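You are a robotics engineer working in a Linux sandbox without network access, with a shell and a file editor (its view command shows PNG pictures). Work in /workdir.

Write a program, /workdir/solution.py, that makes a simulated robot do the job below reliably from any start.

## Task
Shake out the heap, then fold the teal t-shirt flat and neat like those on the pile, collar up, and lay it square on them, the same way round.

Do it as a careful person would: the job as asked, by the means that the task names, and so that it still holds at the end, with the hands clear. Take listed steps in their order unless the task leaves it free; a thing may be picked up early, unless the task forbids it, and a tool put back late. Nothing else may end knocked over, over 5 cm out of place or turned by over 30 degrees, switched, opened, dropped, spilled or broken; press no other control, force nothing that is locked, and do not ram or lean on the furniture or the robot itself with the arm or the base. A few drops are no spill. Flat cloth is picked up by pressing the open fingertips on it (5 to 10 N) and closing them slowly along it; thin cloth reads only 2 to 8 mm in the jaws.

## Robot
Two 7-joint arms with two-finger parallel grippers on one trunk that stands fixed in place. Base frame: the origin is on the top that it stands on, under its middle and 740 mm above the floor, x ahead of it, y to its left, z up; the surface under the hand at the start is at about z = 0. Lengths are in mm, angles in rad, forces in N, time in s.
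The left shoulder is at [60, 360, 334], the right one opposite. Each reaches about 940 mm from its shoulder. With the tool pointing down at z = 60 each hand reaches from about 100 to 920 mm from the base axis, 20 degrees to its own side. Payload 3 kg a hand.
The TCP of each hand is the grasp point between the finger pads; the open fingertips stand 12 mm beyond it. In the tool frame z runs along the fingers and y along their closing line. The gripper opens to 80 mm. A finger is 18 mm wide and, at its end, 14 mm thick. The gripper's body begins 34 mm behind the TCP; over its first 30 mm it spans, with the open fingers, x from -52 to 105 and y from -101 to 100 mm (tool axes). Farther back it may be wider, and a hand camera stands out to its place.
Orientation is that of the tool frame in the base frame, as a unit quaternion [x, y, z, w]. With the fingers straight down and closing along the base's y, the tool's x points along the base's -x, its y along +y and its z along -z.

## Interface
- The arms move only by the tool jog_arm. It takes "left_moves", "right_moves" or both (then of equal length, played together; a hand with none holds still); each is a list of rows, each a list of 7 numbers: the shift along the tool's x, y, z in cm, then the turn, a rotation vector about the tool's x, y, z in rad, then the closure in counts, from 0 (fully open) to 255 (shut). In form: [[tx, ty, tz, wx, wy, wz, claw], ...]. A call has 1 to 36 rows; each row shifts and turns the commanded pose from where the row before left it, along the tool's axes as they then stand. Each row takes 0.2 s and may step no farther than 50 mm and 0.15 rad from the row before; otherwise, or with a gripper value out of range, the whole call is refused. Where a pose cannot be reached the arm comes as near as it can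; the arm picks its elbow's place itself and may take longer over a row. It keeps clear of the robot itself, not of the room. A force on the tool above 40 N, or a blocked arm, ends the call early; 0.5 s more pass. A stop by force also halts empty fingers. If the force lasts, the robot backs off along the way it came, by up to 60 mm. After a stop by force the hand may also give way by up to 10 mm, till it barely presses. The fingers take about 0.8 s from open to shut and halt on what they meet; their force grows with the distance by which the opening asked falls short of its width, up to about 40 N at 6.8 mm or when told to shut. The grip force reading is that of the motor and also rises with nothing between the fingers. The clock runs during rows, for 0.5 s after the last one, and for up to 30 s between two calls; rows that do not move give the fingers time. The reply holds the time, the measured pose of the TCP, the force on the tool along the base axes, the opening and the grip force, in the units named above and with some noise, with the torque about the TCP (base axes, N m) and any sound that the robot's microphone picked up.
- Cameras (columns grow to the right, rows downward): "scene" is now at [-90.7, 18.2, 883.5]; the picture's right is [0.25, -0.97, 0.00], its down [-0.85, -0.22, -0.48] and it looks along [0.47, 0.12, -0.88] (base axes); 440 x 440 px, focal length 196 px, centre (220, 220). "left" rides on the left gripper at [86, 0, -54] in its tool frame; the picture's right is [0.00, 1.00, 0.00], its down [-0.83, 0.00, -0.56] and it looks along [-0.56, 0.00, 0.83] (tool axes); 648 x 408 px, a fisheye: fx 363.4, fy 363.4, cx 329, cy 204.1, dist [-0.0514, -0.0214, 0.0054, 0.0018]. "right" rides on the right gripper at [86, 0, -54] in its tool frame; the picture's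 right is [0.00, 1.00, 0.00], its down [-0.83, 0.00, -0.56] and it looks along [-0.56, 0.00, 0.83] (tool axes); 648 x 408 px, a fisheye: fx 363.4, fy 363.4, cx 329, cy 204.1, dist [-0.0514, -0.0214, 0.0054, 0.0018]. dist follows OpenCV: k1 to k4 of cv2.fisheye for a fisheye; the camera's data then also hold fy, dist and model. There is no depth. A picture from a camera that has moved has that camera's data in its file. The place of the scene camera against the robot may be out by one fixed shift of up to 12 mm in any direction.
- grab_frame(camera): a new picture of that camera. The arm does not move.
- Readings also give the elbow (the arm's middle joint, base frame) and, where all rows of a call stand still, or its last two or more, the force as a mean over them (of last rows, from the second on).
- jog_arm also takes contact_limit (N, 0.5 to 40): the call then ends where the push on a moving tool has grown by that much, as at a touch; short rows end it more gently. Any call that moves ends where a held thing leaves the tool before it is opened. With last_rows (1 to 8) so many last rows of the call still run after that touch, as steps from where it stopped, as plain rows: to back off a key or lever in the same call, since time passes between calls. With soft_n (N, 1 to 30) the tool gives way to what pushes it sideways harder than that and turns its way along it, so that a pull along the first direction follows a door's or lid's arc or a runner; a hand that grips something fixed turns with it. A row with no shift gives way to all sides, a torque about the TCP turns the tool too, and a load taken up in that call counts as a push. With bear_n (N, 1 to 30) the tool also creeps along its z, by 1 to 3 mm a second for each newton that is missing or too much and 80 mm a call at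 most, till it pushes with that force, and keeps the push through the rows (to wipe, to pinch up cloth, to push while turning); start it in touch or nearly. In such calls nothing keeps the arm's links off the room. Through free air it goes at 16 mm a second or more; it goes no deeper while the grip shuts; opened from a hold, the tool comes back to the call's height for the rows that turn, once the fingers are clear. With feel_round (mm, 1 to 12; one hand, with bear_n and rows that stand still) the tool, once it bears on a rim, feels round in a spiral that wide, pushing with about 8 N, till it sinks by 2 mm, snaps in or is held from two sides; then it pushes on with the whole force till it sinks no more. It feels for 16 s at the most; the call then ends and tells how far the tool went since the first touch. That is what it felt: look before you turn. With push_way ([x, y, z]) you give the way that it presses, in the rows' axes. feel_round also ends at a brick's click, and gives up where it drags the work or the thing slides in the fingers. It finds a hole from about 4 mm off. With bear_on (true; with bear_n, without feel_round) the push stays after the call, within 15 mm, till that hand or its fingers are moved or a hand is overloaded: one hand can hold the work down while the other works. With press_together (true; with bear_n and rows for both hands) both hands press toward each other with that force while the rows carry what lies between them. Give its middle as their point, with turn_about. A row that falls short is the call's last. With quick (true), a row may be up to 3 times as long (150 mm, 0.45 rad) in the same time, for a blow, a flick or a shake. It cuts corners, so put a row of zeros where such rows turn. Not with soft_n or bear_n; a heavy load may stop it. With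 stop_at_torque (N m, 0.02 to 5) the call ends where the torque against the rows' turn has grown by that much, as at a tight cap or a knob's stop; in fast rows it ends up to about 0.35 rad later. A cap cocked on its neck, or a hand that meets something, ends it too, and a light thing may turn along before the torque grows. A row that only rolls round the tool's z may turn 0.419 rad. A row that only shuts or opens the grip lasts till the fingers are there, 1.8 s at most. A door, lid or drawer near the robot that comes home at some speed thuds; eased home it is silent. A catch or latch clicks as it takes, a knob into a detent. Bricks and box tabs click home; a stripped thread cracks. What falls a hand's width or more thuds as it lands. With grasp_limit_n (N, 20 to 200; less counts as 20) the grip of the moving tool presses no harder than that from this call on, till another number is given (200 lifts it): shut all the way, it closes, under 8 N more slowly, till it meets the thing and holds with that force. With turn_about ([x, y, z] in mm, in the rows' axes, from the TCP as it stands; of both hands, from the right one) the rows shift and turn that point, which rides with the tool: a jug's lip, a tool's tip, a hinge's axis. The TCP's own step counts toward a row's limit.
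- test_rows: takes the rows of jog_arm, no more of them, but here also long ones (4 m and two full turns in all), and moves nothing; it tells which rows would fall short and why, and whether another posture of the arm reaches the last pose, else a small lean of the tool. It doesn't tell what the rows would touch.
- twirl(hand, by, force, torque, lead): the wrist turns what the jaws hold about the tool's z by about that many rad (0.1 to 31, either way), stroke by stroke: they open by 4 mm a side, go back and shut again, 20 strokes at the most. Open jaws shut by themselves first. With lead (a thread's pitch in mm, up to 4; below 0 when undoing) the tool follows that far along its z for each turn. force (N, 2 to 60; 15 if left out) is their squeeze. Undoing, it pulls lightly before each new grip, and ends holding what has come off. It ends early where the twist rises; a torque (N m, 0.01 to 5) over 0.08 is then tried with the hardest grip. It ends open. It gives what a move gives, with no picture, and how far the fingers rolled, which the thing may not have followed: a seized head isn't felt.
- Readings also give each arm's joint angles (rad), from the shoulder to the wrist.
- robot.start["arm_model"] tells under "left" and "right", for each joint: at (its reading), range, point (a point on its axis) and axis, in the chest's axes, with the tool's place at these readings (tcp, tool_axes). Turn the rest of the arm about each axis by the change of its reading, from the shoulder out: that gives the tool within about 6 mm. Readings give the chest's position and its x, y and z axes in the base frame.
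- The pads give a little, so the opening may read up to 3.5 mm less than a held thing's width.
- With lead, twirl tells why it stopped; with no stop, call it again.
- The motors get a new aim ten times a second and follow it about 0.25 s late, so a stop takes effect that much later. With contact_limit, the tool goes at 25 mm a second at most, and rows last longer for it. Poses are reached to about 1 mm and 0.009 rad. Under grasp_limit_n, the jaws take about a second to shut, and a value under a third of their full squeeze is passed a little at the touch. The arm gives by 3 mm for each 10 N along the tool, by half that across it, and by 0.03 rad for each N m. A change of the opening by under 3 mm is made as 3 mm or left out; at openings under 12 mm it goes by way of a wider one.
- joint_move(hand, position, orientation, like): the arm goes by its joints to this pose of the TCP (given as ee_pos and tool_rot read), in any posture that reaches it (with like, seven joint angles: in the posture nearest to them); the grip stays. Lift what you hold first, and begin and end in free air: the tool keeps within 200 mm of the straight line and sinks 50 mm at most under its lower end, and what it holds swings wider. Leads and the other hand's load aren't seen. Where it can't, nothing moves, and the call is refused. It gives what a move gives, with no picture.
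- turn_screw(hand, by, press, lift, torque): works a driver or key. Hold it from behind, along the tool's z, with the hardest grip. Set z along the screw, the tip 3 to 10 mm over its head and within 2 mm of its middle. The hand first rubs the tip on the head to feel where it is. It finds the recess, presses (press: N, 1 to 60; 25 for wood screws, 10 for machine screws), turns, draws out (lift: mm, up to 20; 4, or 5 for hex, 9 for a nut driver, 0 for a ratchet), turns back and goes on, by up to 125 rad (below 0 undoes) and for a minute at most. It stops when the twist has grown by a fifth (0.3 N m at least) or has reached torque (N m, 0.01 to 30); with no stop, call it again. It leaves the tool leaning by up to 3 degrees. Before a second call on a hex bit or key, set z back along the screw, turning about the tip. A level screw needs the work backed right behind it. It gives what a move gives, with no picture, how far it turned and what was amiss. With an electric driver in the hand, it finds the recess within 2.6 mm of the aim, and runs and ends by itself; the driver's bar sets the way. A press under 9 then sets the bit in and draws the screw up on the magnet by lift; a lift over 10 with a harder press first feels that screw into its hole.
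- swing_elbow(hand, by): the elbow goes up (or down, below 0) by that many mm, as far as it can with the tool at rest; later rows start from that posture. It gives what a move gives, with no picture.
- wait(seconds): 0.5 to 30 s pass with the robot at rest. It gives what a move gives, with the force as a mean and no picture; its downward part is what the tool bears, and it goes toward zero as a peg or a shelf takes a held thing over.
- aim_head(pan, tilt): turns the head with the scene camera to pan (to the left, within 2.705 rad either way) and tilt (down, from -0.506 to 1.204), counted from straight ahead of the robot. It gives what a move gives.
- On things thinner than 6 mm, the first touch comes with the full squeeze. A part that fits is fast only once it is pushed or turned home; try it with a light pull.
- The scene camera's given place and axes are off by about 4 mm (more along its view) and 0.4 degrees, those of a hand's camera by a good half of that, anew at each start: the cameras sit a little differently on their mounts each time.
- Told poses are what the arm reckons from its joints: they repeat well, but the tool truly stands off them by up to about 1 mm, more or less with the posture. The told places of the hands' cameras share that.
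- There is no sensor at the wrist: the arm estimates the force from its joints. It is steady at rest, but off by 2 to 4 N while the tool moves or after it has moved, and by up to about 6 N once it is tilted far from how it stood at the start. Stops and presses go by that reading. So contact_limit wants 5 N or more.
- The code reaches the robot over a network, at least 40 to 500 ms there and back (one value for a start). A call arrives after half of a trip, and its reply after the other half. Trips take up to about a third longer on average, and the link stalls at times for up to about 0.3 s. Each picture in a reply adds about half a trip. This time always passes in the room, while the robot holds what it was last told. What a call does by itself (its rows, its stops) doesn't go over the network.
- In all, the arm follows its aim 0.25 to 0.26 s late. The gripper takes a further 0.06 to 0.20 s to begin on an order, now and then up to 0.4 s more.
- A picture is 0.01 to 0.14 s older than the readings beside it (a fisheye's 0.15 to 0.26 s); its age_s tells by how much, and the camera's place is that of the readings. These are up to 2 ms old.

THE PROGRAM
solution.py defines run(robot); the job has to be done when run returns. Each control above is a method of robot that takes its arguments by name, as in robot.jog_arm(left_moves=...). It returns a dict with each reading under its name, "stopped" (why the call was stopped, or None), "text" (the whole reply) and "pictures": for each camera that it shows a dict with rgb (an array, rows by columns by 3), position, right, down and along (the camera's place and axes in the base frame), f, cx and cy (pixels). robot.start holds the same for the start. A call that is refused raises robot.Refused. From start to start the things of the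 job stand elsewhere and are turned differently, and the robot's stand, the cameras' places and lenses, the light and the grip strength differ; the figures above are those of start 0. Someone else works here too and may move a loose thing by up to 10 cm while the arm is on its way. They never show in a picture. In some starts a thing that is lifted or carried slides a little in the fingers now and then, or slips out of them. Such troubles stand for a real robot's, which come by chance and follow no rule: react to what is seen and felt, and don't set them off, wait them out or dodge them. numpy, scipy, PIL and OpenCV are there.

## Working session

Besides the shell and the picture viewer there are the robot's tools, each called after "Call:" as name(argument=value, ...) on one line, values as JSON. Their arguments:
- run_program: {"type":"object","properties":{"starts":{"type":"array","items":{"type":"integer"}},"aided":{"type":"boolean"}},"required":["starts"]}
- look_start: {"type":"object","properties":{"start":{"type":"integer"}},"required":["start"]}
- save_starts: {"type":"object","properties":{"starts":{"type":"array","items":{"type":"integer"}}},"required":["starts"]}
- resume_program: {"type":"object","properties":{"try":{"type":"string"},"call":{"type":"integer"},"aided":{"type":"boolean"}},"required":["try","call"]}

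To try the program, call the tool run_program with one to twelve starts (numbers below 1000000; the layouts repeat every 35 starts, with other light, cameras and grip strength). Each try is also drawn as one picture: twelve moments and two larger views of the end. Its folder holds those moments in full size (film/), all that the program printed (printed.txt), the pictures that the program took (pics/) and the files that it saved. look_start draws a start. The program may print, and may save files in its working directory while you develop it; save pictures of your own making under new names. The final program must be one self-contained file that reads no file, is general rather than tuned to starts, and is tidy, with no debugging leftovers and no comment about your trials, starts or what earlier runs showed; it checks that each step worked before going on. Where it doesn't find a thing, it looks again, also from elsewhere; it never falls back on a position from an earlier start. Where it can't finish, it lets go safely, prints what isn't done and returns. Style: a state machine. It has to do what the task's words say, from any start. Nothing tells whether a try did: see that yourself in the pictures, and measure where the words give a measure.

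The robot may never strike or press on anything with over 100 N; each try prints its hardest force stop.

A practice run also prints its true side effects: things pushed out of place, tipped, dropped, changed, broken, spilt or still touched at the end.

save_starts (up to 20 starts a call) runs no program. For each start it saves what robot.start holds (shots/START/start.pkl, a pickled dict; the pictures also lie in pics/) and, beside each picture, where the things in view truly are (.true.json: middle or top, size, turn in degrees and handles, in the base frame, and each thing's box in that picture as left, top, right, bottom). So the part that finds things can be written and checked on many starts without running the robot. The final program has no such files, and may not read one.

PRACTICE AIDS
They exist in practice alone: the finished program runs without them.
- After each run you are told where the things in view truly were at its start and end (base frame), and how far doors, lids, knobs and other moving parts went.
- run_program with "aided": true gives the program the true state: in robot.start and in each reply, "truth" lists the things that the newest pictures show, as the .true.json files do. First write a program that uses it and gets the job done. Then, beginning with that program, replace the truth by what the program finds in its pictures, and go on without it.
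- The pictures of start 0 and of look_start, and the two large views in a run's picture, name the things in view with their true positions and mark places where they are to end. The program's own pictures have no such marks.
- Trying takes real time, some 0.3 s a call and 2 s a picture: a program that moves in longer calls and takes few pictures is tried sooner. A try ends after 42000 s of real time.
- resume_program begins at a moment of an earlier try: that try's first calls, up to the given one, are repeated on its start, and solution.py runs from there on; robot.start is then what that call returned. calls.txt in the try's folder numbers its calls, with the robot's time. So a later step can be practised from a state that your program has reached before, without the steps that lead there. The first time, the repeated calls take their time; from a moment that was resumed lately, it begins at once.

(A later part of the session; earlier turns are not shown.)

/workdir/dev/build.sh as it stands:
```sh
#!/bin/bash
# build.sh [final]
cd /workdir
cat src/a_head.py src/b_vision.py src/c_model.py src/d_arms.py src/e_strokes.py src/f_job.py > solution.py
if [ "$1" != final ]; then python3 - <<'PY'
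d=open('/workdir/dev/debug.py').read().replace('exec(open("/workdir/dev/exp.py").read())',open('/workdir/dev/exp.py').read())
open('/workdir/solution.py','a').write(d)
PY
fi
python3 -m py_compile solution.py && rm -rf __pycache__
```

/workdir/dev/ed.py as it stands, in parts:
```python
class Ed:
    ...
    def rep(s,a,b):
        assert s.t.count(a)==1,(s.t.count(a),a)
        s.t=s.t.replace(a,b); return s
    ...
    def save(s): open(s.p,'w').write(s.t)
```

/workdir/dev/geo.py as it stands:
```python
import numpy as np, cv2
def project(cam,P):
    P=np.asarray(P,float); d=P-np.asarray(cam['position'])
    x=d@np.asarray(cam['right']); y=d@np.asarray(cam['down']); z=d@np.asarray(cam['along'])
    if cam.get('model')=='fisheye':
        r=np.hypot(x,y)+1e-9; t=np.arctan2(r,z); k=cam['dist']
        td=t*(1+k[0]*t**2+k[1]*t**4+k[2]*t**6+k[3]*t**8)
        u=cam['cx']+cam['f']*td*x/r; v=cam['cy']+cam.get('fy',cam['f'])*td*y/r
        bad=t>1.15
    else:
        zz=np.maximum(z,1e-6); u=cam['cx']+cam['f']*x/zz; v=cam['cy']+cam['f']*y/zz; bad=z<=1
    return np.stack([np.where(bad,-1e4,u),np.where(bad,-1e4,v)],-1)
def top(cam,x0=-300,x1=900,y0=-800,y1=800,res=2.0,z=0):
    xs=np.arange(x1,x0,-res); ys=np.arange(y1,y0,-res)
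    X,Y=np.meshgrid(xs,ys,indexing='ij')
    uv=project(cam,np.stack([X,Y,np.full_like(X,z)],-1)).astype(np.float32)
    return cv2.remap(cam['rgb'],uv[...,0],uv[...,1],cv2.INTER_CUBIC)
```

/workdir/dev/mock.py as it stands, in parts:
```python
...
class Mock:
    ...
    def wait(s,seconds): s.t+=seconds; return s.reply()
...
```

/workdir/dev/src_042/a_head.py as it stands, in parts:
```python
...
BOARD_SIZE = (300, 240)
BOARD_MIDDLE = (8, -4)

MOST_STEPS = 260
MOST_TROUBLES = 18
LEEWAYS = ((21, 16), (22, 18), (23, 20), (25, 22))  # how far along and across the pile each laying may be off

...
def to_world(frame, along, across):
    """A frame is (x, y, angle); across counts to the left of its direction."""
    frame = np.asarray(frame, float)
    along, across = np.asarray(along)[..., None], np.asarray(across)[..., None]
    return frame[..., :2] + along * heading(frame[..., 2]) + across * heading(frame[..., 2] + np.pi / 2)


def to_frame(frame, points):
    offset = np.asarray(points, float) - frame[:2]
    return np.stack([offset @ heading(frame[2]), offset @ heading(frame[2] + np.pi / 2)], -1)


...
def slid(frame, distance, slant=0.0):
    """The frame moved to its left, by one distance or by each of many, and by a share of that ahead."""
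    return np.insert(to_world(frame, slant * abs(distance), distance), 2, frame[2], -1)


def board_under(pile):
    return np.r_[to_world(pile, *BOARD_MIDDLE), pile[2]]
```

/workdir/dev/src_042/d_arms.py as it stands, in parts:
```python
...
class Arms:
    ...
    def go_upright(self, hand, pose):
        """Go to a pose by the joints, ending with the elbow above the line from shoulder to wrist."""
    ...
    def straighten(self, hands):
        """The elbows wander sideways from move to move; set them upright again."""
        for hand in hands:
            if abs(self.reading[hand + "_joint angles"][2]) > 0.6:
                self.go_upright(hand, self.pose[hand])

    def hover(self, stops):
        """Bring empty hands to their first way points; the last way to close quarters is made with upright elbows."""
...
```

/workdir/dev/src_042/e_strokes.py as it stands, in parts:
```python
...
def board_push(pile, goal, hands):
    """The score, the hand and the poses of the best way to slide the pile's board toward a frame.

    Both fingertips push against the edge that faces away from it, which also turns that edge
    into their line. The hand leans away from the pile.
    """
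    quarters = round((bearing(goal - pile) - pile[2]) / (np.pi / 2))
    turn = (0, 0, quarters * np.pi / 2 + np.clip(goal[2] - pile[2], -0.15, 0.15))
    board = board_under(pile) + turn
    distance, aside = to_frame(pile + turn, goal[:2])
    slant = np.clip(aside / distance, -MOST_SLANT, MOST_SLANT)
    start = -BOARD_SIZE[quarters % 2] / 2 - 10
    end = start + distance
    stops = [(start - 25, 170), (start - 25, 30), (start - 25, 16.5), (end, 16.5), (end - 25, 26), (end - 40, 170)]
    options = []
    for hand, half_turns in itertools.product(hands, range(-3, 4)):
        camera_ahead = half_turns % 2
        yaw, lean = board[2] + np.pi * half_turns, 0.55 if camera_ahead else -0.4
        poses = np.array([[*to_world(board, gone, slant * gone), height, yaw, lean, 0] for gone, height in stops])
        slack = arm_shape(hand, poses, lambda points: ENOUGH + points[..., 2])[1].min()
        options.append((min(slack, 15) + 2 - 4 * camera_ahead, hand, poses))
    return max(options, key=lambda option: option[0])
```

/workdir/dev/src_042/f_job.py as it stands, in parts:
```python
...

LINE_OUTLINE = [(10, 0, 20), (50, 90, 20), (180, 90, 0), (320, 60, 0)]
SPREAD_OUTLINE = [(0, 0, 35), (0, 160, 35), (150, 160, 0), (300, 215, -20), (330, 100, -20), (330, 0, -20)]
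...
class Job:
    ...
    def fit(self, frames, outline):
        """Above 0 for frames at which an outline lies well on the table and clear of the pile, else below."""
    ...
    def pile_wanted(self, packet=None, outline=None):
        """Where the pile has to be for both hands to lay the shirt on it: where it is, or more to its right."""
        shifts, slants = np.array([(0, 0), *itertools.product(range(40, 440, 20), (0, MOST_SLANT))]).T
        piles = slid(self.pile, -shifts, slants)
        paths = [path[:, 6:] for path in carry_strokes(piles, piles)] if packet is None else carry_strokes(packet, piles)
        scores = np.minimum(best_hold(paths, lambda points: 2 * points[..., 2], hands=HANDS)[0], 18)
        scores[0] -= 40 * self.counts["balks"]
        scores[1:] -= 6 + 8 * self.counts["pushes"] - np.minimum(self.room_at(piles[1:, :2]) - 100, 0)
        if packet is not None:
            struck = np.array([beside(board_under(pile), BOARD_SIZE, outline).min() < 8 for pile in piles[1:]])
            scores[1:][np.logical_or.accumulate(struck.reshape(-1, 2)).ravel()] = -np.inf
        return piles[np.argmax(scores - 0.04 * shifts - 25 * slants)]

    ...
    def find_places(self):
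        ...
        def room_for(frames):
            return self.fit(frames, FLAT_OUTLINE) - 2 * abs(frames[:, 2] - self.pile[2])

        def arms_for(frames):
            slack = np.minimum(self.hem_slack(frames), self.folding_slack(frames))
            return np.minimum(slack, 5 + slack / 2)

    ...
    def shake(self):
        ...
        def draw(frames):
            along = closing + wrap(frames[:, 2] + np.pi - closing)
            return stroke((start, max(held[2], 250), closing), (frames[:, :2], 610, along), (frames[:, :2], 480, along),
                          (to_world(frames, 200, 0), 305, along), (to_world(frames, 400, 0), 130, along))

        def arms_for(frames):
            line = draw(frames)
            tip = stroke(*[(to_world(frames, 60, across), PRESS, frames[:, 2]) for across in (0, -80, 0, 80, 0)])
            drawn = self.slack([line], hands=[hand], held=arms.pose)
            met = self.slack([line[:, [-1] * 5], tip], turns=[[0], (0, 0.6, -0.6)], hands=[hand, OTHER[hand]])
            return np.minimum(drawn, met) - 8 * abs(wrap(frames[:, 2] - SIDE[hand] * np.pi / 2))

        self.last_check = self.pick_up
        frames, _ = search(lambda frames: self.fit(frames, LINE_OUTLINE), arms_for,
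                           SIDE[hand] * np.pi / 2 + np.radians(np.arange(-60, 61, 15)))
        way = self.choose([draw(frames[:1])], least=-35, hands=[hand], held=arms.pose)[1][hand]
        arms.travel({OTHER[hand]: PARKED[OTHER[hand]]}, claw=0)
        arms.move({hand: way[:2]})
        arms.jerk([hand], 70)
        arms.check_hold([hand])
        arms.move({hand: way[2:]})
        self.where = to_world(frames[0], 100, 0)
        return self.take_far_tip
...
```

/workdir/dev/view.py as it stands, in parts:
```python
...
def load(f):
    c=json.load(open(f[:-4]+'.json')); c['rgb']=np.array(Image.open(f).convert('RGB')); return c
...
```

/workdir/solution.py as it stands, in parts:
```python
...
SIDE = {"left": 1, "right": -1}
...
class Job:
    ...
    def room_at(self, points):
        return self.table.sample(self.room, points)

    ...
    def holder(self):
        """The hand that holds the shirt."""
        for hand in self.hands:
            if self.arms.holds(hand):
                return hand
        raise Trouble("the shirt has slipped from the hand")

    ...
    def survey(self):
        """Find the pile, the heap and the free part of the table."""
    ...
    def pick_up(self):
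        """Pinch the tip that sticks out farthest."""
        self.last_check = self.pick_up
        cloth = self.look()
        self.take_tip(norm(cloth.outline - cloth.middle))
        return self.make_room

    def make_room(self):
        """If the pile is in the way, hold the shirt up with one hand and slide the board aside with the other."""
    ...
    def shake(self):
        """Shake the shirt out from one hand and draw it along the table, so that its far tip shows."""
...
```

```bash
cd /workdir && sed -n 1,60p dev/mock.py; cat dev/mkexp.sh; cat dev/exp_batch.py; nproc; ls runs | tail -30
```

```text
"""Kinematic stand-in with synthetic pictures, to catch program errors before a real try."""
import sys, os, pickle, json, runpy, inspect, numpy as np, cv2
sys.path.insert(0,'/workdir/dev')
from kin import *
import geo
SG={'left':1,'right':1}
class Refused(Exception): pass
def W(F,pts):
    pts=np.array(pts,float); c,s=np.cos(F[2]),np.sin(F[2]); return F[:2]+pts@np.array([[c,s],[-s,c]])
def sym(h): return list(h)+[(a,-b) for a,b in h[::-1]]
HALF=[(0,156),(250,156),(250,195),(325,225),(385,150),(412,70),(432,50),(418,0)]
if os.environ.get("SHORT"): HALF=[(0,156),(250,156),(255,160),(325,162),(385,150),(412,70),(432,50),(418,0)]
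FOLDED=[(0,84),(405,96),(412,70),(432,50),(418,0)]
class Mock:
    Refused=Refused
    def __init__(s,i):
        s.start=pickle.load(open(f'/workdir/shots/{i}/start.pkl','rb'))
        T=json.load(open(f'/workdir/shots/{i}/pics/000_scene.true.json'))['things']
        P=[t for t in T if t['name'].startswith('folded')]
        s.pile=np.array([*P[0]['centre'][:2],np.radians(P[0]['yaw']-90)]) if P else np.array([312,175,0.0])
        if os.path.exists(f'/workdir/ov/{i}.pkl'): s.start['pictures']['scene']=pickle.load(open(f'/workdir/ov/{i}.pkl','rb'))
        s.bg=geo.top(s.start['pictures']['scene'],-300,1100,-900,900,res=2)
        f=s.bg.astype(float); m=cv2.dilate(((f[...,1]-f[...,0])>0.12*(f[...,1]+f[...,0])).astype(np.uint8),np.ones((15,15),np.uint8))
        c=T[0]['centre']; q=s.px(np.array(c[:2])); wood=np.median(s.bg[q[1]+70:q[1]+90,q[0]-20:q[0]+20].reshape(-1,3),0)
        k=np.zeros_like(m); cv2.circle(k,tuple(map(int,q)),95,1,-1); s.bg[(m>0)&(k>0)]=wood
        cv2.fillPoly(s.bg,[s.px(W(s.pile,sym([(-160,150),(165,150)])))],tuple(map(int,wood)))
        tip=np.array(T[0]['own_corners'][2][:2]); F=np.r_[c[:2],np.arctan2(*(tip-c[:2])[::-1])]
        s.shirt=W(F,[(130,0),(70,70),(0,85),(-100,40),(-90,-50),(0,-85),(70,-60)])
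        s.p={h:np.array(s.start[h+'_ee_pos']) for h in ('left','right')}
        s.r={h:Rot.from_quat(s.start[h+'_tool_rot']) for h in s.p}
        s.q={h:np.array(s.start[h+'_joint angles']) for h in s.p}
        s.w={h:80. for h in s.p}; s.t=0; s.sides=[]; s.onpile=False
    def px(s,p): return np.stack([(900-p[...,1])/2,(1100-p[...,0])/2],-1).round().astype(np.int32)
    def reply(s):
        d=dict(s.start); d['time']=round(s.t,1); d['pictures']={}
        for h in s.p:
            d[h+'_ee_pos']=s.p[h].round(1).tolist(); d[h+'_tool_rot']=s.r[h].as_quat().tolist(); d[h+'_width']=round(s.w[h]); d[h+'_joint angles']=s.q[h].tolist(); d[h+'_force']=[0,0,7]
        return d
    def jog_arm(s,left_moves=None,right_moves=None,quick=False,**kw):
        if 'contact_limit' in kw:
            h='left' if left_moves else 'right'; s.p[h]=s.p[h]-(0,0,5); return dict(s.reply(),stopped=f'stopped in row 3 ({h} hand): the force on the tool changed')
        if left_moves and right_moves: assert len(left_moves)==len(right_moves)
        for h,m in (('left',left_moves),('right',right_moves)):
            if not m: continue
            assert 1<=len(m)<=36; n=len(m); json.dumps(m); bad=0
            for row in m:
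                k=3 if quick else 1
                assert np.linalg.norm(row[:3])<=5*k+1e-6 and np.linalg.norm(row[3:6])<=0.15*k+1e-6 and 0<=row[6]<=255,row
                s.p[h]=s.p[h]+s.r[h].apply(np.array(row[:3])*10); s.r[h]=s.r[h]*Rot.from_rotvec(row[3:6]); s.w[h]=max(3.,80*(1-row[6]/255))
                s.q[h],e,a=ik(h,s.p[h],s.r[h],s.q[h],it=12)
                if e>8 or a>0.05: bad=(s.p[h].round(),round(e),round(a,2),s.q[h].round(2))
            if bad: print('!!! SHORT',h,bad)
        pinching=any(m and m[-1][6]==255 and m[0][6]<255 for m in (left_moves,right_moves))
        for fr in inspect.stack():
            L=fr.frame.f_locals; fn=fr.function
            if fn=='shake' and 'frames' in L: s.shirt=W(L['frames'][0],[(55,0),(110,60),(300,70),(400,10),(300,-60),(110,-70)])
            if fn=='spread' and 'frames' in L: s.shirt=W(L['frames'][0],sym([(0,156),(250,156),(260,215),(330,230),(345,50)]))
            if fn=='turn_over' and 'best' in L: s.F=L['frames'][L['best']]; s.shirt=W(s.F,sym(HALF)); s.sides=[]
            if fn=='fold_side' and 'sign' in L and pinching and L['sign'] not in s.sides:
                s.sides.append(L['sign']); a,b=(FOLDED if k in s.sides else HALF for k in (1,-1)); s.shirt=W(s.F,list(a)+[(x,-y) for x,y in b[::-1]])
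#!/bin/bash
cd /workdir; cat dev/exp_common.py - > dev/exp.py; dev/build.sh
_fault = Job.fault_on_pile
def fault_on_pile(s, leeway):
    r = _fault(s, leeway); log("   fault", r)
    return r
Job.fault_on_pile = fault_on_pile
def stop(job, state, history):
    return job.arms.reading["time"] > 1100 and state.__name__ in ("pick_up", "turn_over", "regrip", "take_off") or job.counts["troubles"] > 9
2
039_start442
039_start443
040_start11
041_start444
041_start445
041_start446
041_start447
041_start448
041_start449
041_start450
041_start451
041_start452
041_start453
041_start454
041_start455
042_start0
042_start26
042_start30
043_start456
043_start457
043_start458
043_start459
043_start460
043_start461
043_start462
043_start463
043_start464
043_start465
043_start466
043_start467
```

```bash
cd /workdir && python3 - <<'E'
import json,glob
for i in range(0,35):
    try: T=json.load(open(f'shots/{i}/pics/000_scene.true.json'))['things']
    except Exception as e: continue
    print(i,[(t['name'][:14],round(t.get('yaw',0),1)) for t in T if 'fold' in t['name'] or 'board' in t['name'] or 'pile' in t['name']])
E
cat runs/043_start467/*.txt | head -5; ls runs/043_start467 | head; sed -n 60,140p dev/mock.py; cat dev/judge.py
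```

```text
0 [('folded teal t-', 100.0), ('folded teal t-', 98.0), ('shirt board', 99.0)]
1 [('folded teal t-', 44.0), ('folded teal t-', 41.0), ('shirt board', 42.0)]
2 [('folded teal t-', 33.0), ('folded teal t-', 30.0), ('shirt board', 32.0)]
3 [('folded teal t-', 83.0), ('folded teal t-', 81.0), ('shirt board', 82.0)]
4 [('folded teal t-', 110.0), ('folded teal t-', 107.0), ('shirt board', 108.0)]
5 [('folded teal t-', 103.0), ('folded teal t-', 100.0), ('shirt board', 102.0)]
6 [('folded teal t-', 81.0), ('folded teal t-', 79.0), ('shirt board', 80.0)]
7 [('folded teal t-', 75.0), ('folded teal t-', 72.0), ('shirt board', 74.0)]
8 [('folded teal t-', 82.0), ('folded teal t-', 79.0), ('shirt board', 81.0)]
9 [('folded teal t-', 80.0), ('folded teal t-', 78.0), ('shirt board', 79.0)]
10 [('folded teal t-', 83.0), ('folded teal t-', 80.0), ('shirt board', 81.0)]
11 []
12 [('folded teal t-', 113.0), ('folded teal t-', 111.0), ('shirt board', 112.0)]
13 [('folded teal t-', 94.0), ('folded teal t-', 91.0), ('shirt board', 93.0)]
14 [('folded teal t-', 90.0), ('folded teal t-', 88.0), ('shirt board', 89.0)]
15 [('folded teal t-', 101.0), ('folded teal t-', 99.0), ('shirt board', 100.0)]
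16 [('folded teal t-', 86.0), ('folded teal t-', 84.0), ('shirt board', 85.0)]
17 [('folded teal t-', 94.0), ('folded teal t-', 91.0), ('shirt board', 92.0)]
18 [('folded teal t-', 96.0), ('folded teal t-', 94.0), ('shirt board', 95.0)]
19 [('folded teal t-', 93.0), ('folded teal t-', 90.0), ('shirt board', 92.0)]
20 [('folded teal t-', 94.0), ('folded teal t-', 91.0), ('shirt board', 93.0)]
21 [('folded teal t-', 53.0), ('folded teal t-', 51.0), ('shirt board', 52.0)]
22 [('folded teal t-', 95.0), ('folded teal t-', 93.0), ('shirt board', 94.0)]
23 [('folded teal t-', 104.0), ('folded teal t-', 102.0), ('shirt board', 103.0)]
24 [('folded teal t-', 81.0), ('folded teal t-', 78.0), ('shirt board', 79.0)]
25 [('folded teal t-', 97.0), ('folded teal t-', 94.0), ('shirt board', 96.0)]
26 [('folded teal t-', 46.0), ('folded teal t-', 44.0), ('shirt board', 45.0)]
27 [('folded teal t-', 48.0), ('folded teal t-', 46.0), ('shirt board', 47.0)]
28 [('folded teal t-', 103.0), ('folded teal t-', 101.0), ('shirt board', 102.0)]
29 [('folded teal t-', 85.0), ('folded teal t-', 82.0), ('shirt board', 84.0)]
30 [('folded teal t-', 71.0), ('folded teal t-', 68.0), ('shirt board', 70.0)]
31 [('folded teal t-', 75.0), ('folded teal t-', 72.0), ('shirt board', 73.0)]
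32 [('folded teal t-', 97.0), ('folded teal t-', 94.0), ('shirt board', 96.0)]
33 [('folded teal t-', 82.0), ('folded teal t-', 79.0), ('shirt board', 80.0)]
34 [('folded teal t-', 114.0), ('folded teal t-', 111.0), ('shirt board', 113.0)]
1 3.6 s jog_arm
2 4.9 s aim_head
3 5.0 s grab_frame
4 7.1 s jog_arm
5 7.3 s grab_frame
calls.txt
film
film.png
pics
printed.txt
solution.py
                s.sides.append(L['sign']); a,b=(FOLDED if k in s.sides else HALF for k in (1,-1)); s.shirt=W(s.F,list(a)+[(x,-y) for x,y in b[::-1]])
            if fn=='fold_half' and pinching: s.shirt=W(s.F,sym([(206,90)]+FOLDED[1:]))
            if fn=='slide_board' and 'poses' in L and np.linalg.norm(s.p[L['hand']]-L['poses'][3][:3])<3: s.pile[:2]=L['goal'][:2]
            if fn=='carry' and pinching: s.shirt=None
        s.t+=0.2*n+0.8
        return s.reply()
    def grab_frame(s,camera):
        s.t+=0.3
        c=dict(s.start['pictures'][camera])
        if camera!='scene':
            R=s.r[camera]; c.update(position=s.p[camera]+R.apply([86,0,-54]),right=R.apply([0,1,0]),down=R.apply([-.83,0,-.558]),along=R.apply([-.558,0,.83]))
        im=s.bg.copy(); eye=np.array(c['position']); up=lambda p,z: eye[:2]+(p-eye[:2])*eye[2]/(eye[2]-z)
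        if s.shirt is not None: cv2.fillPoly(im,[s.px(up(s.shirt,5))],(45,115,120))
        z=40 if s.shirt is not None else 62
        cv2.fillPoly(im,[s.px(up(W(s.pile,sym([(-111,45),(-92,91),(108,91)])),z))],(45,115,120))
        cv2.circle(im,tuple(map(int,s.px(up(W(s.pile,[(50,-12)])[0],z+11)))),20,(220,160,50),-1)
        H,Wd=c['rgb'].shape[:2]; u,v=np.meshgrid((np.arange(Wd)-c['cx'])/c['f'],(np.arange(H)-c['cy'])/c.get('fy',c['f']))
        if camera!='scene':
            td=np.hypot(u,v)+1e-9; t=td.copy(); k=c['dist']
            for _ in range(8): t=td/(1+k[0]*t**2+k[1]*t**4+k[2]*t**6+k[3]*t**8)
            u,v=u/td*np.tan(t),v/td*np.tan(t)
        d=u[...,None]*np.array(c['right'])+v[...,None]*np.array(c['down'])+np.array(c['along'])
        P=eye+d*(eye[2]/np.maximum(-d[...,2:],1e-3))
        c['rgb']=cv2.remap(im,((900-P[...,1])/2).astype(np.float32),((1100-P[...,0])/2).astype(np.float32),cv2.INTER_LINEAR)
        return dict(stopped=None,pictures={camera:c})
    def test_rows(s,left_moves=None,right_moves=None):
        text=''
        for h,m in (('left',left_moves),('right',right_moves)):
            if not m: continue
            assert 1<=len(m)<=36; json.dumps(m); p,r,q=s.p[h],s.r[h],s.q[h]; bad=None
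            for row in m:
                d=r.apply(np.array(row[:3])*10)
                for k in range(3):
                    p=p+d/3; r=r*Rot.from_rotvec(np.array(row[3:6])/3); q,e,a=ik(h,p,r,q,it=12)
                    if e>8 or a>0.05: bad=(p.round(),round(e),round(a,2))
            if bad: text+=f'{h} hand would fall short {bad}; '
        return dict(stopped=None,text=text or 'every row is in reach')
    def aim_head(s,pan,tilt): s.t+=1; return s.reply()
    def joint_move(s,hand,position,orientation,like):
        s.p[hand]=np.array(position); s.r[hand]=Rot.from_quat(orientation); s.q[hand]=ik(hand,s.p[hand],s.r[hand],np.array(like)*SG[hand])[0]; s.t+=3; return s.reply()
    def swing_elbow(s,hand,by): return s.reply()
    def wait(s,seconds): s.t+=seconds; return s.reply()
if __name__=='__main__':
    for i in sys.argv[1:]:
        os.makedirs(f'/tmp/mock{i}',exist_ok=True); os.chdir(f'/tmp/mock{i}'); os.environ['START']=i; print(i,end=': ')
        runpy.run_path('/workdir/solution.py')['run'](Mock(int(i)%35))
"""judge.py RUN [START...]: the end result of each try, from its pictures alone (no log needed)"""
import sys; sys.path.insert(0,'/workdir/dev')
from halves import *
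np.set_printoptions(precision=0,suppress=True,linewidth=200)
tw,tf,Plan,norm=G['to_world'],G['to_frame'],G['Plan'],G['norm']
def sight(c,near,top):
    plan=Plan([c],near,300,top-12,1.5)
    blobs=[plan.hull(b) for b in plan.blobs(plan.teal,12000)]
    b=min(blobs,key=lambda b:norm(plan.points[b].mean(0)-near),default=None)
    if b is None or plan.area(plan.print_on(b))<1500: return None
    return plan,plan.outline(b),plan.points[plan.print_on(b)].mean(0)
def lays(run):
    fs=[f for f in pics(run) if not f.split('/')[-1].startswith('000')]
    fs.sort(key=lambda f:int(f.split('/')[-1].split('_')[0]))
    out=[]
    for i,f in enumerate(fs):
        if 'scene' not in f or i<4 or i+2>=len(fs) or any('scene' in g for g in fs[i+1:i+3]): continue
        cs=[load(g) for g in fs[i+1:i+3]]
        if any(abs(c['position'][2]-450)>130 for c in cs): continue
        near=np.mean([c['position'][:2] for c in cs],0)+(40,0)
        s=sight(cs[0],near,75)
        if s is None: continue
        near=s[1].mean(0)
        for g in fs[max(i-9,0):i][::-1]:
            if 'scene' in g: continue
            s=sight(load(g),near,51)
            if s is None: continue
            P,*size=G['fit_box'](s[1],G['bearing'](s[2]-s[1].mean(0)))
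            if abs(np.subtract(size,G['PILE_SIZE'])).max()<15 and norm(P[:2]-near)<50 and norm(np.array(load(g)['position'][:2])-P[:2]-(25,0))<75:
                out.append((P,s,cs)); break
    return out
if __name__=='__main__':
  ims=[];lab=[]
  for run in runs(sys.argv[1]):
    st=run.split('start')[1]
    if sys.argv[2:] and st not in sys.argv[2:]: continue
    calls=open(run+'/calls.txt').read().strip().split('\n')[-1].split()
    L=lays(run)
    print(st,'calls',calls[0],'t',calls[1],'lays',len(L),open(run+'/printed.txt').read().strip()[:0])
    for P,s0,cs in L:
        S=[sight(c,tw(P,-70,g*92),75) for c,g in zip(cs,(1,-1))]
        if any(s is None for s in S): print('    no sight'); continue
        O=[tf(P,s[1]) for s in S]
        print('    along',np.array([min(o[:,0].min() for o in O),max(o[:,0].max() for o in O)]),'across',np.array([O[1][:,1].min(),O[0][:,1].max()]),
              'print',np.mean([tf(P,s[2]) for s in S],0)-tf(P,s0[2]),'neck',*[s[0].neck(P) for s in S],'own neck',s0[0].neck(P))
    if L:
        P,s0,cs=L[-1]; Q=P+(0,0,np.pi)
        l,r=(local(c,Q,-143,143,130,62,0.9) for c in cs); w=l.shape[1]//2
        c=np.hstack([r[:,:w],l[:,w:]]).copy()
        for x in (-94.5,94.5): c[::4,int((130-x)/0.9)]=(255,0,0)
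        for x in (-114.5,114.5): c[int((143-x)/0.9),::4]=(255,0,0)
        ims.append(c); lab.append(st)
  grid(ims,4,labels=lab)
```

```bash
cd /workdir && python3 - <<'E'
import sys; sys.path.insert(0,'dev')
from ed import Ed
(Ed('src/a_head.py')
 .rep("BOARD_MIDDLE = (8, -4)\n","BOARD_MIDDLE = (8, -4)\nBOARD_TURN = -0.025\n")
 .rep("MOST_STEPS = 260\nMOST_TROUBLES = 18","MOST_STEPS = 130\nMOST_TROUBLES = 14")
 .rep("LEEWAYS = ((21, 16), (22, 18), (23, 20), (25, 22))","LEEWAYS = ((23, 19), (25, 22), (25, 25))")
 .rep("to_world(pile, *BOARD_MIDDLE), pile[2]]","to_world(pile, *BOARD_MIDDLE), pile[2] + BOARD_TURN]")
 .save())
(Ed('src/e_strokes.py')
 .rep("to_frame(pile + turn, goal[:2])","to_frame(np.r_[pile[:2], board[2]], goal[:2])")
 .save())
(Ed('src/d_arms.py')
 .rep('''        """The elbows wander sideways from move to move; set them upright again."""''','''        """The elbows wander sideways from move to move; set them upright again and let the arms come to rest."""''')
 .rep('''                self.go_upright(hand, self.pose[hand])
''','''                self.go_upright(hand, self.pose[hand])
                self.robot.wait(seconds=0.5)
''')
 .save())
(Ed('src/f_job.py')
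 .rep("(180, 90, 0), (320, 60, 0)]","(180, 90, 0), (320, 60, 0), (400, 40, 20)]")
 .rep('''        piles = slid(self.pile, -shifts, slants)
''','''        piles = slid(self.pile, -shifts, slants)
        piles[1:, 2] = (self.pile if self.home is None else self.home)[2]
''')
 .save())
E
grep -n "straighten" src/*.py; sed -n 1,152p src/c_model.py | grep -n "def search" -A22; cat dev/debug.py | head -60
```

```text
src/c_model.py:90:    # Near its shoulder, a hand that leaned back would straighten the wrist.
src/d_arms.py:145:    def straighten(self, hands):
src/f_job.py:65:            arms.straighten(free)
141:def search(room_for, arms_for, angles):
142-    """Frames on the table with their scores, best first: a coarse sweep, then tries round the best."""
143-    frames = np.array(list(itertools.product(np.arange(60, 780, 20), np.arange(-480, 480, 20), angles)))
144-    frames = frames[np.argsort(-room_for(frames))[:700]]
145-    scores = room_for(frames) + arms_for(frames)
146-    random = np.random.default_rng(0)
147-    for spread in (16, 8):
148-        best = np.repeat(frames[np.argsort(-scores)[:25]], 10, 0)
149-        tries = best + random.normal(0, (spread, spread, spread / 200), best.shape)
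150-        frames, scores = np.r_[frames, tries], np.r_[scores, room_for(tries) + arms_for(tries)]
151-    order = np.argsort(-scores)
152-    return frames[order], scores[order]


# ================= development only
import os, time, traceback, json, pickle
LOG = open("log.txt", "w", buffering=1)
np.set_printoptions(precision=2, suppress=True, linewidth=200)
def log(*a): print(*a, file=LOG)
START = int(os.environ.get("START") or os.getcwd().split("start")[-1].split("_")[0])
class Spy:
    def __init__(s, r): s.r = r; s.start = r.start; s.Refused = r.Refused; s.n = 0
    def __getattr__(s, name):
        f = getattr(s.r, name)
        def g(**kw):
            t = time.time(); r = f(**kw); s.n += 1
            if name == "jog_arm":
                hs = [h for h in HANDS if h + "_moves" in kw]
                extra = {k: r[k] for k in r if k not in s.start and "joints allow" not in k and k != "truth" and "mean force" not in k}
                log("   %d jog" % s.n, len(kw[hs[0] + "_moves"]), "real %.0f" % (time.time() - t), "t", r["time"], r["stopped"] or "",
                    *[(h[0], np.round(r[h + "_ee_pos"]).astype(int).tolist(), r[h + "_width"], np.round(r[h + "_force"]).astype(int).tolist(), "q", np.round(r[h + "_joint angles"], 1).tolist()) for h in hs], {k: v for k, v in extra.items() if "stop" not in k} or "")
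            else:
                log("   %d" % s.n, name, kw if name != "test_rows" else r["text"][:600], *[{k: v for k, v in t.items() if k in ("own_corners", "top_z", "corners", "neck")} for t in r.get("truth", []) if t["name"] == "teal t-shirt" and name == "grab_frame" and kw["camera"] != "scene"])
                for t in r.get("truth", []):
                    if t["name"].startswith("folded") and t["centre"][2] > 30 and name == "grab_frame": log("   truepile", t["centre"][:2], t["yaw"])
                if name == "swing_elbow": log("   elbow", r[kw["hand"] + "_elbow"], r[kw["hand"] + "_joint angles"], r["stopped"])
            return r
        return g
_best_hold = best_hold
def best_hold(paths, *a, **k):
    r = _best_hold(paths, *a, **k)
    if len(paths[0]) <= 3: log("   hold", r[0], {h: p[np.argmax(r[0])][min(1, p.shape[1] - 1)] for h, p in r[1].items() if not np.isnan(p[np.argmax(r[0])]).any()})
    return r
_search = search
def search(*a):
    t = time.process_time(); r = _search(*a); log("   search", r[0][0], r[1][0].round(1), "cpu %.1f" % (time.process_time() - t)); return r
_choose = Job.choose
def choose(s, paths, *a, **k):
    r = _choose(s, paths, *a, **k)
    if len(paths[0]) > 3: log("   chose", s.places[0][r[0]], s.places[1][r[0]].round(1), {h: p[1] for h, p in r[1].items()})
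    return r
Job.choose = choose
def setup(job): return job.survey
def stop(job, state, history): return False
exec(open("/workdir/dev/exp.py").read())
def run(robot):
    job = Job(Spy(robot)); history = []
    state = setup(job); t0 = time.time()
    for _ in range(MOST_STEPS):
        log("STATE", state.__name__, "call", job.robot.n, "t", job.arms.reading["time"], "real %.0f" % (time.time() - t0)); history.append(state.__name__)
        try:
            pickle.dump({k: v for k, v in job.__dict__.items() if k not in ("robot", "arms", "cloth", "last_check", "table", "room")}, open("job_%03d.pkl" % job.robot.n, "wb"))
            state = state()
        except (Trouble, robot.Refused, *UNREADABLE) as trouble:
            if isinstance(trouble, UNREADABLE): log(traceback.format_exc())
            log("TROUBLE", trouble); state = job.recover; history.append("!" + str(trouble)[:40])
        except Exception:
            log(traceback.format_exc()); history.append("CRASH"); break
        log("   pile", job.pile, "frame", job.frame, job.packet and np.round(job.packet[1:]))
        if state is None or stop(job, state, history): break
    print(" ".join(h for h in history if h not in ("assess", "check_sides", "check_packet", "take_far_tip", "shake", "survey", "check_pile", "recover", "bring_pile")))
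```

```bash
cd /workdir && dev/build.sh final && cp solution.py /tmp/sol_new.py && cat > dev/line_check.py <<'E'
import sys,os,runpy,time,numpy as np
sys.path.insert(0,'/workdir/dev')
from mock import Mock
import importlib.util
spec=importlib.util.spec_from_file_location('S','/tmp/sol_new.py'); S=importlib.util.module_from_spec(spec); spec.loader.exec_module(S)
np.set_printoptions(precision=2,suppress=True,linewidth=200)
class Done(Exception): pass
_search=S.search
NEW=list(S.LINE_OUTLINE)
for i in map(int,sys.argv[1:]):
    job=S.Job(Mock(i)); S.search=_search
    try:
        job.survey(); job.pick_up(); job.make_room()
    except Exception as e:
        print(i,'fail',e,flush=True); continue
    for name,o in (('old',NEW[:-1]),('new',NEW)):
        S.LINE_OUTLINE=o
        def search(r,a,an):
            f,s=_search(r,a,an); print(i,name,job.holder(),f[0],'score',s[0].round(1),'arms',a(f[:1]).round(1),'room',[int(job.room_at(S.to_world(f[:1],k,0))[0]) for k in (0,50,200,320,400)],flush=True); raise Done
        S.search=search
        try: job.shake()
        except Done: pass
E
(timeout 280 python3 dev/line_check.py 2 21 27 4 12 0 23 28 > /tmp/l1.txt 2>&1 &) ; timeout 280 python3 dev/line_check.py 1 26 30 34 7 31 5 15 > /tmp/l2.txt 2>&1; sleep 3; cat /tmp/l1.txt /tmp/l2.txt
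```

```text
2 old right [407.   152.78  -1.57] score 49.4 arms [38.] room [301, 266, 160, 80, 21]
2 new right [386.97 215.02  -1.58] score 48.5 arms [37.8] room [247, 287, 217, 134, 81]
21 old right [417.59 145.55  -1.58] score 49.7 arms [38.] room [297, 266, 160, 77, 17]
21 new right [400.   220.    -1.57] score 48.9 arms [38.] room [248, 288, 224, 139, 83]
27 old right [413.59 149.46  -1.58] score 49.5 arms [38.] room [304, 266, 164, 80, 21]
27 new right [395.94 219.4   -1.57] score 48.8 arms [37.9] room [245, 283, 224, 139, 83]
4 old right [460.    20.    -1.57] score 46.6 arms [38.3] room [287, 292, 295, 240, 222]
4 new right [472.62  24.13  -1.57] score 45.0 arms [38.2] room [272, 281, 285, 251, 233]
12 old right [420.   140.    -1.57] score 50.0 arms [38.1] room [235, 235, 240, 240, 210]
12 new right [417.2  190.27  -1.55] score 49.8 arms [37.8] room [240, 235, 240, 232, 235]
0 old right [420.   140.    -1.57] score 50.0 arms [38.1] room [305, 335, 331, 288, 208]
0 new right [417.2  190.27  -1.55] score 49.8 arms [37.8] room [262, 305, 325, 330, 258]
23 old right [420.   140.    -1.57] score 50.0 arms [38.1] room [265, 265, 265, 265, 190]
23 new right [417.2  190.27  -1.55] score 49.8 arms [37.8] room [270, 265, 265, 260, 240]
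1 old right [420.   140.    -1.57] score 50.0 arms [38.1] room [332, 297, 192, 108, 50]
1 new right [417.11 185.03  -1.57] score 49.8 arms [38.] room [297, 332, 227, 143, 90]
26 old right [420.   140.    -1.57] score 50.0 arms [38.1] room [336, 311, 210, 124, 68]
26 new right [423.07 188.54  -1.57] score 49.9 arms [38.] room [301, 339, 244, 162, 101]
30 old right [420.   140.    -1.57] score 50.0 arms [38.1] room [225, 225, 230, 230, 200]
30 new right [417.2  190.27  -1.55] score 49.8 arms [37.8] room [230, 225, 230, 225, 225]
34 old right [420.   140.    -1.57] score 50.0 arms [38.1] room [270, 275, 275, 276, 257]
34 new right [424.25 191.6   -1.58] score 49.9 arms [37.9] room [265, 265, 275, 275, 280]
7 old right [420.   140.    -1.57] score 50.0 arms [38.1] room [335, 332, 329, 321, 245]
7 new right [417.2  190.27  -1.55] score 49.8 arms [37.8] room [311, 335, 320, 340, 295]
31 old right [424.15 136.75  -1.59] score 49.9 arms [37.9] room [265, 265, 270, 275, 251]
31 new right [408.08 142.9   -1.58] score 48.4 arms [37.9] room [280, 285, 285, 290, 249]
5 old right [420.   140.    -1.57] score 50.0 arms [38.1] room [270, 270, 275, 275, 275]
5 new right [419.17 185.35  -1.57] score 49.9 arms [38.] room [270, 270, 271, 275, 275]
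15 old right [420.   140.    -1.57] score 50.0 arms [38.1] room [280, 280, 281, 285, 235]
15 new right [417.2  190.27  -1.55] score 49.8 arms [37.8] room [274, 280, 280, 280, 273]
```

```bash
cd /workdir && python3 - <<'E'
import sys; sys.path.insert(0,'dev')
from ed import Ed
(Ed('src/f_job.py')
 .rep("(180, 90, 0), (320, 60, 0), (400, 40, 20)]","(180, 90, 0), (320, 60, 0)]")
 .rep('''        def arms_for(frames):
            line = draw(frames)
''','''        def room_for(frames):  # the hand ends over the table too, in case the shirt hangs short
            return self.fit(frames, LINE_OUTLINE) + np.minimum(self.room_at(to_world(frames, 400, 0)) - 90, 0) / 4

        def arms_for(frames):
            line = draw(frames)
''')
 .rep('''search(lambda frames: self.fit(frames, LINE_OUTLINE), arms_for,
                           SIDE[hand] * np.pi / 2''','''search(room_for, arms_for, SIDE[hand] * np.pi / 2''')
 .save())
E
dev/build.sh final && cp solution.py /tmp/sol_new.py && sed -i "s/(('old',NEW\[:-1\]),('new',NEW))/(('new',NEW),)/" dev/line_check.py
(timeout 280 python3 dev/line_check.py 2 21 27 4 12 > /tmp/l1.txt 2>&1 &) ; timeout 280 python3 dev/line_check.py 1 26 30 34 7  > /tmp/l2.txt 2>&1; sleep 3; cat /tmp/l1.txt /tmp/l2.txt
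```

```text
2 new right [347.   192.78  -1.57] score 47.1 arms [37.8] room [239, 277, 231, 150, 92]
21 new right [363.11 199.43  -1.57] score 47.3 arms [37.9] room [243, 283, 234, 150, 90]
27 new right [359.39 196.06  -1.58] score 47.2 arms [37.8] room [242, 282, 231, 150, 90]
4 new right [460.    20.    -1.57] score 46.6 arms [38.3] room [287, 292, 295, 240, 222]
1 new right [408.43 169.23  -1.6 ] score 48.7 arms [37.8] room [305, 329, 224, 143, 89]
26 new right [401.51 148.81  -1.57] score 49.3 arms [38.] room [316, 316, 231, 144, 90]
30 new right [420.   140.    -1.57] score 50.0 arms [38.1] room [225, 225, 230, 230, 200]
34 new right [420.   140.    -1.57] score 50.0 arms [38.1] room [270, 275, 275, 276, 257]
7 new right [420.   140.    -1.57] score 50.0 arms [38.1] room [335, 332, 329, 321, 245]
```

```bash
cd /workdir && dev/mkexp.sh < dev/exp_batch.py && (timeout 400 python3 dev/mock.py 12 2 > /tmp/m1.txt 2>&1 &) ; timeout 400 python3 dev/mock.py 4 23 > /tmp/m2.txt 2>&1; sleep 5; cut -c1-700 /tmp/m1.txt /tmp/m2.txt; grep -h "pile \[" /tmp/mock12/log.txt | uniq | cut -c1-50 | uniq | head -20
```

```text
4: !!! SHORT left (array([616., -76.,  16.]), 10, 0.0, array([ 0.76,  1.52, -0.09,  0.34, -0.17,  1.76, -0.5 ]))
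!!! SHORT left (array([560.,  80.,  16.]), 115, 0.08, array([ 0.56,  1.52,  0.32,  0.35, -0.61,  1.84, -0.55]))
!!! SHORT left (array([574.,  42., 170.]), 86, 0.08, array([ 0.47,  1.45,  1.36,  0.35, -1.57,  2.18, -0.51]))
!!! SHORT left (array([587., 203., 364.]), 91, 0.07, array([ 0.02,  1.23,  1.98,  0.35, -1.57,  2.5 ,  0.54]))
!!! SHORT left (array([340., 540., 380.]), 316, 0.24, array([-0.84,  0.89,  1.94,  0.35, -1.57,  2.56, -0.04]))
!!! SHORT left (array([542., -76., 344.]), 35, 0.03, array([ 0.43,  1.33,  2.08,  0.35, -1.57,  2.29,  0.97]))
!!! SHORT left (array([477., -52., 110.]), 184, 0.16, array([ 0.57,  1.59,  1.59,  0.35, -1.57,  1.72,  0.91]))
!!! SHORT left (array([477., -52.,  22.]), 179, 0.15, array([ 0.57,  1.73,  1.46,  0.35, -1.5 ,  1.53,  0.91]))
!!! SHORT left (array([477., -52.,  15.]), 178, 0.14, array([ 0.57,  1.73,  1.39,  0.35, -1.43,  1.51,  0.91]))
!!! SHORT left (array([701.,   6., 380.]), 108, 0.09, array([ 0.28,  1.24,  1.65,  0.35, -1.57,  1.53,  0.59]))
!!! SHORT left (array([702.,  16., 380.]), 112, 0.09, array([ 0.27,  1.24,  1.66,  0.35, -1.57,  1.54,  0.58]))
!!! SHORT left (array([702.,  26., 380.]), 115, 0.09, array([ 0.25,  1.23,  1.67,  0.35, -1.57,  1.54,  0.56]))
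!!! SHORT left (array([703.,  36., 380.]), 118, 0.1, array([ 0.24,  1.23,  1.68,  0.35, -1.57,  1.55,  0.55]))
!!! SHORT left (array([703.,  46., 380.]), 121, 0.1, array([ 0.23,  1.23,  1.68,  0.35, -1.57,  1.56,  0.54]))
!!! SHORT left (array([703.,  56., 380.]), 124, 0.1, array([ 0.21,  1.23,  1.69,  0.35, -1.57,  1.56,  0.52]))
!!! SHORT left (array([701.,   6., 380.]), 108, 0.09, array([ 0.28,  1.24,  1.65,  0.35, -1.57,  1.53,  0.59]))
!!! SHORT left (array([701.,   6., 380.]), 108, 0.09, array([ 0.28,  1.24,  1.65,  0.35, -1.57,  1.53,  0.59]))
!!! SHORT left (array([701.,   6., 380.]), 108, 0.09, array([ 0.28,  1.24,  1.65,  0.35, -1.57,  1.53,  0.59]))
!!! SHORT left (array([364.,  15.,  35.]), 288, 0.23, array([ 0.64,  1.73,  1.55,  0.35, -1.57,  1.64,  0.98]))
!!! SHORT left (array([364.,  15.,  35.]), 288, 0.23, array([ 0.64,  1.73,  1.55,  0.35, -1.57,  1.64,  0.99]))
!!! SHORT left (array([364.,  15., 110.]), 289, 0.26, array([ 0.64,  1.58,  1.61,  0.35, -1.57,  1.83,  0.99]))
!!! SHORT left (array([340., 540., 380.]), 316, 0.24, array([-0.84,  0.89,  1.94,  0.35, -1.57,  2.56, -0.04]))
pick_up make_room spread turn_over fold_side fold_side fold_half carry take_off make_room spread turn_over fold_side fold_side fold_half carry take_off make_room spread turn_over fold_side fold_side fold_half carry return_pile return_pile
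23: pick_up make_room spread turn_over fold_side fold_side fold_half carry return_pile return_pile
   pile [416.62 460.89   0.4 ] frame None None
   pile [416.62 460.89   0.4 ] frame [599.95   2.2
   pile [416.62 460.89   0.4 ] frame [241.94  32.0
   pile [416.62 460.89   0.4 ] frame [243.13  32.9
   pile [416.62 460.89   0.4 ] frame [242.78  32.9
   pile [416.71 460.89   0.4 ] frame [ 514.49 -130
   pile [533.49 184.55   0.4 ] frame [ 514.49 -130
   pile [533.11 183.81   0.4 ] frame [ 514.59 -130
   onpile [-112.  -92.] [111.  93.] print [ 1. -2.
   onpile [-111.  -92.] [110.  92.] print [0. 3.] 
   pile [533.11 183.81   0.4 ] frame [ 514.59 -130
   onpile [-112.  -93.] [109.  91.] print [-1.  0.
   pile [415.48 459.68   0.4 ] frame [ 514.59 -130
```

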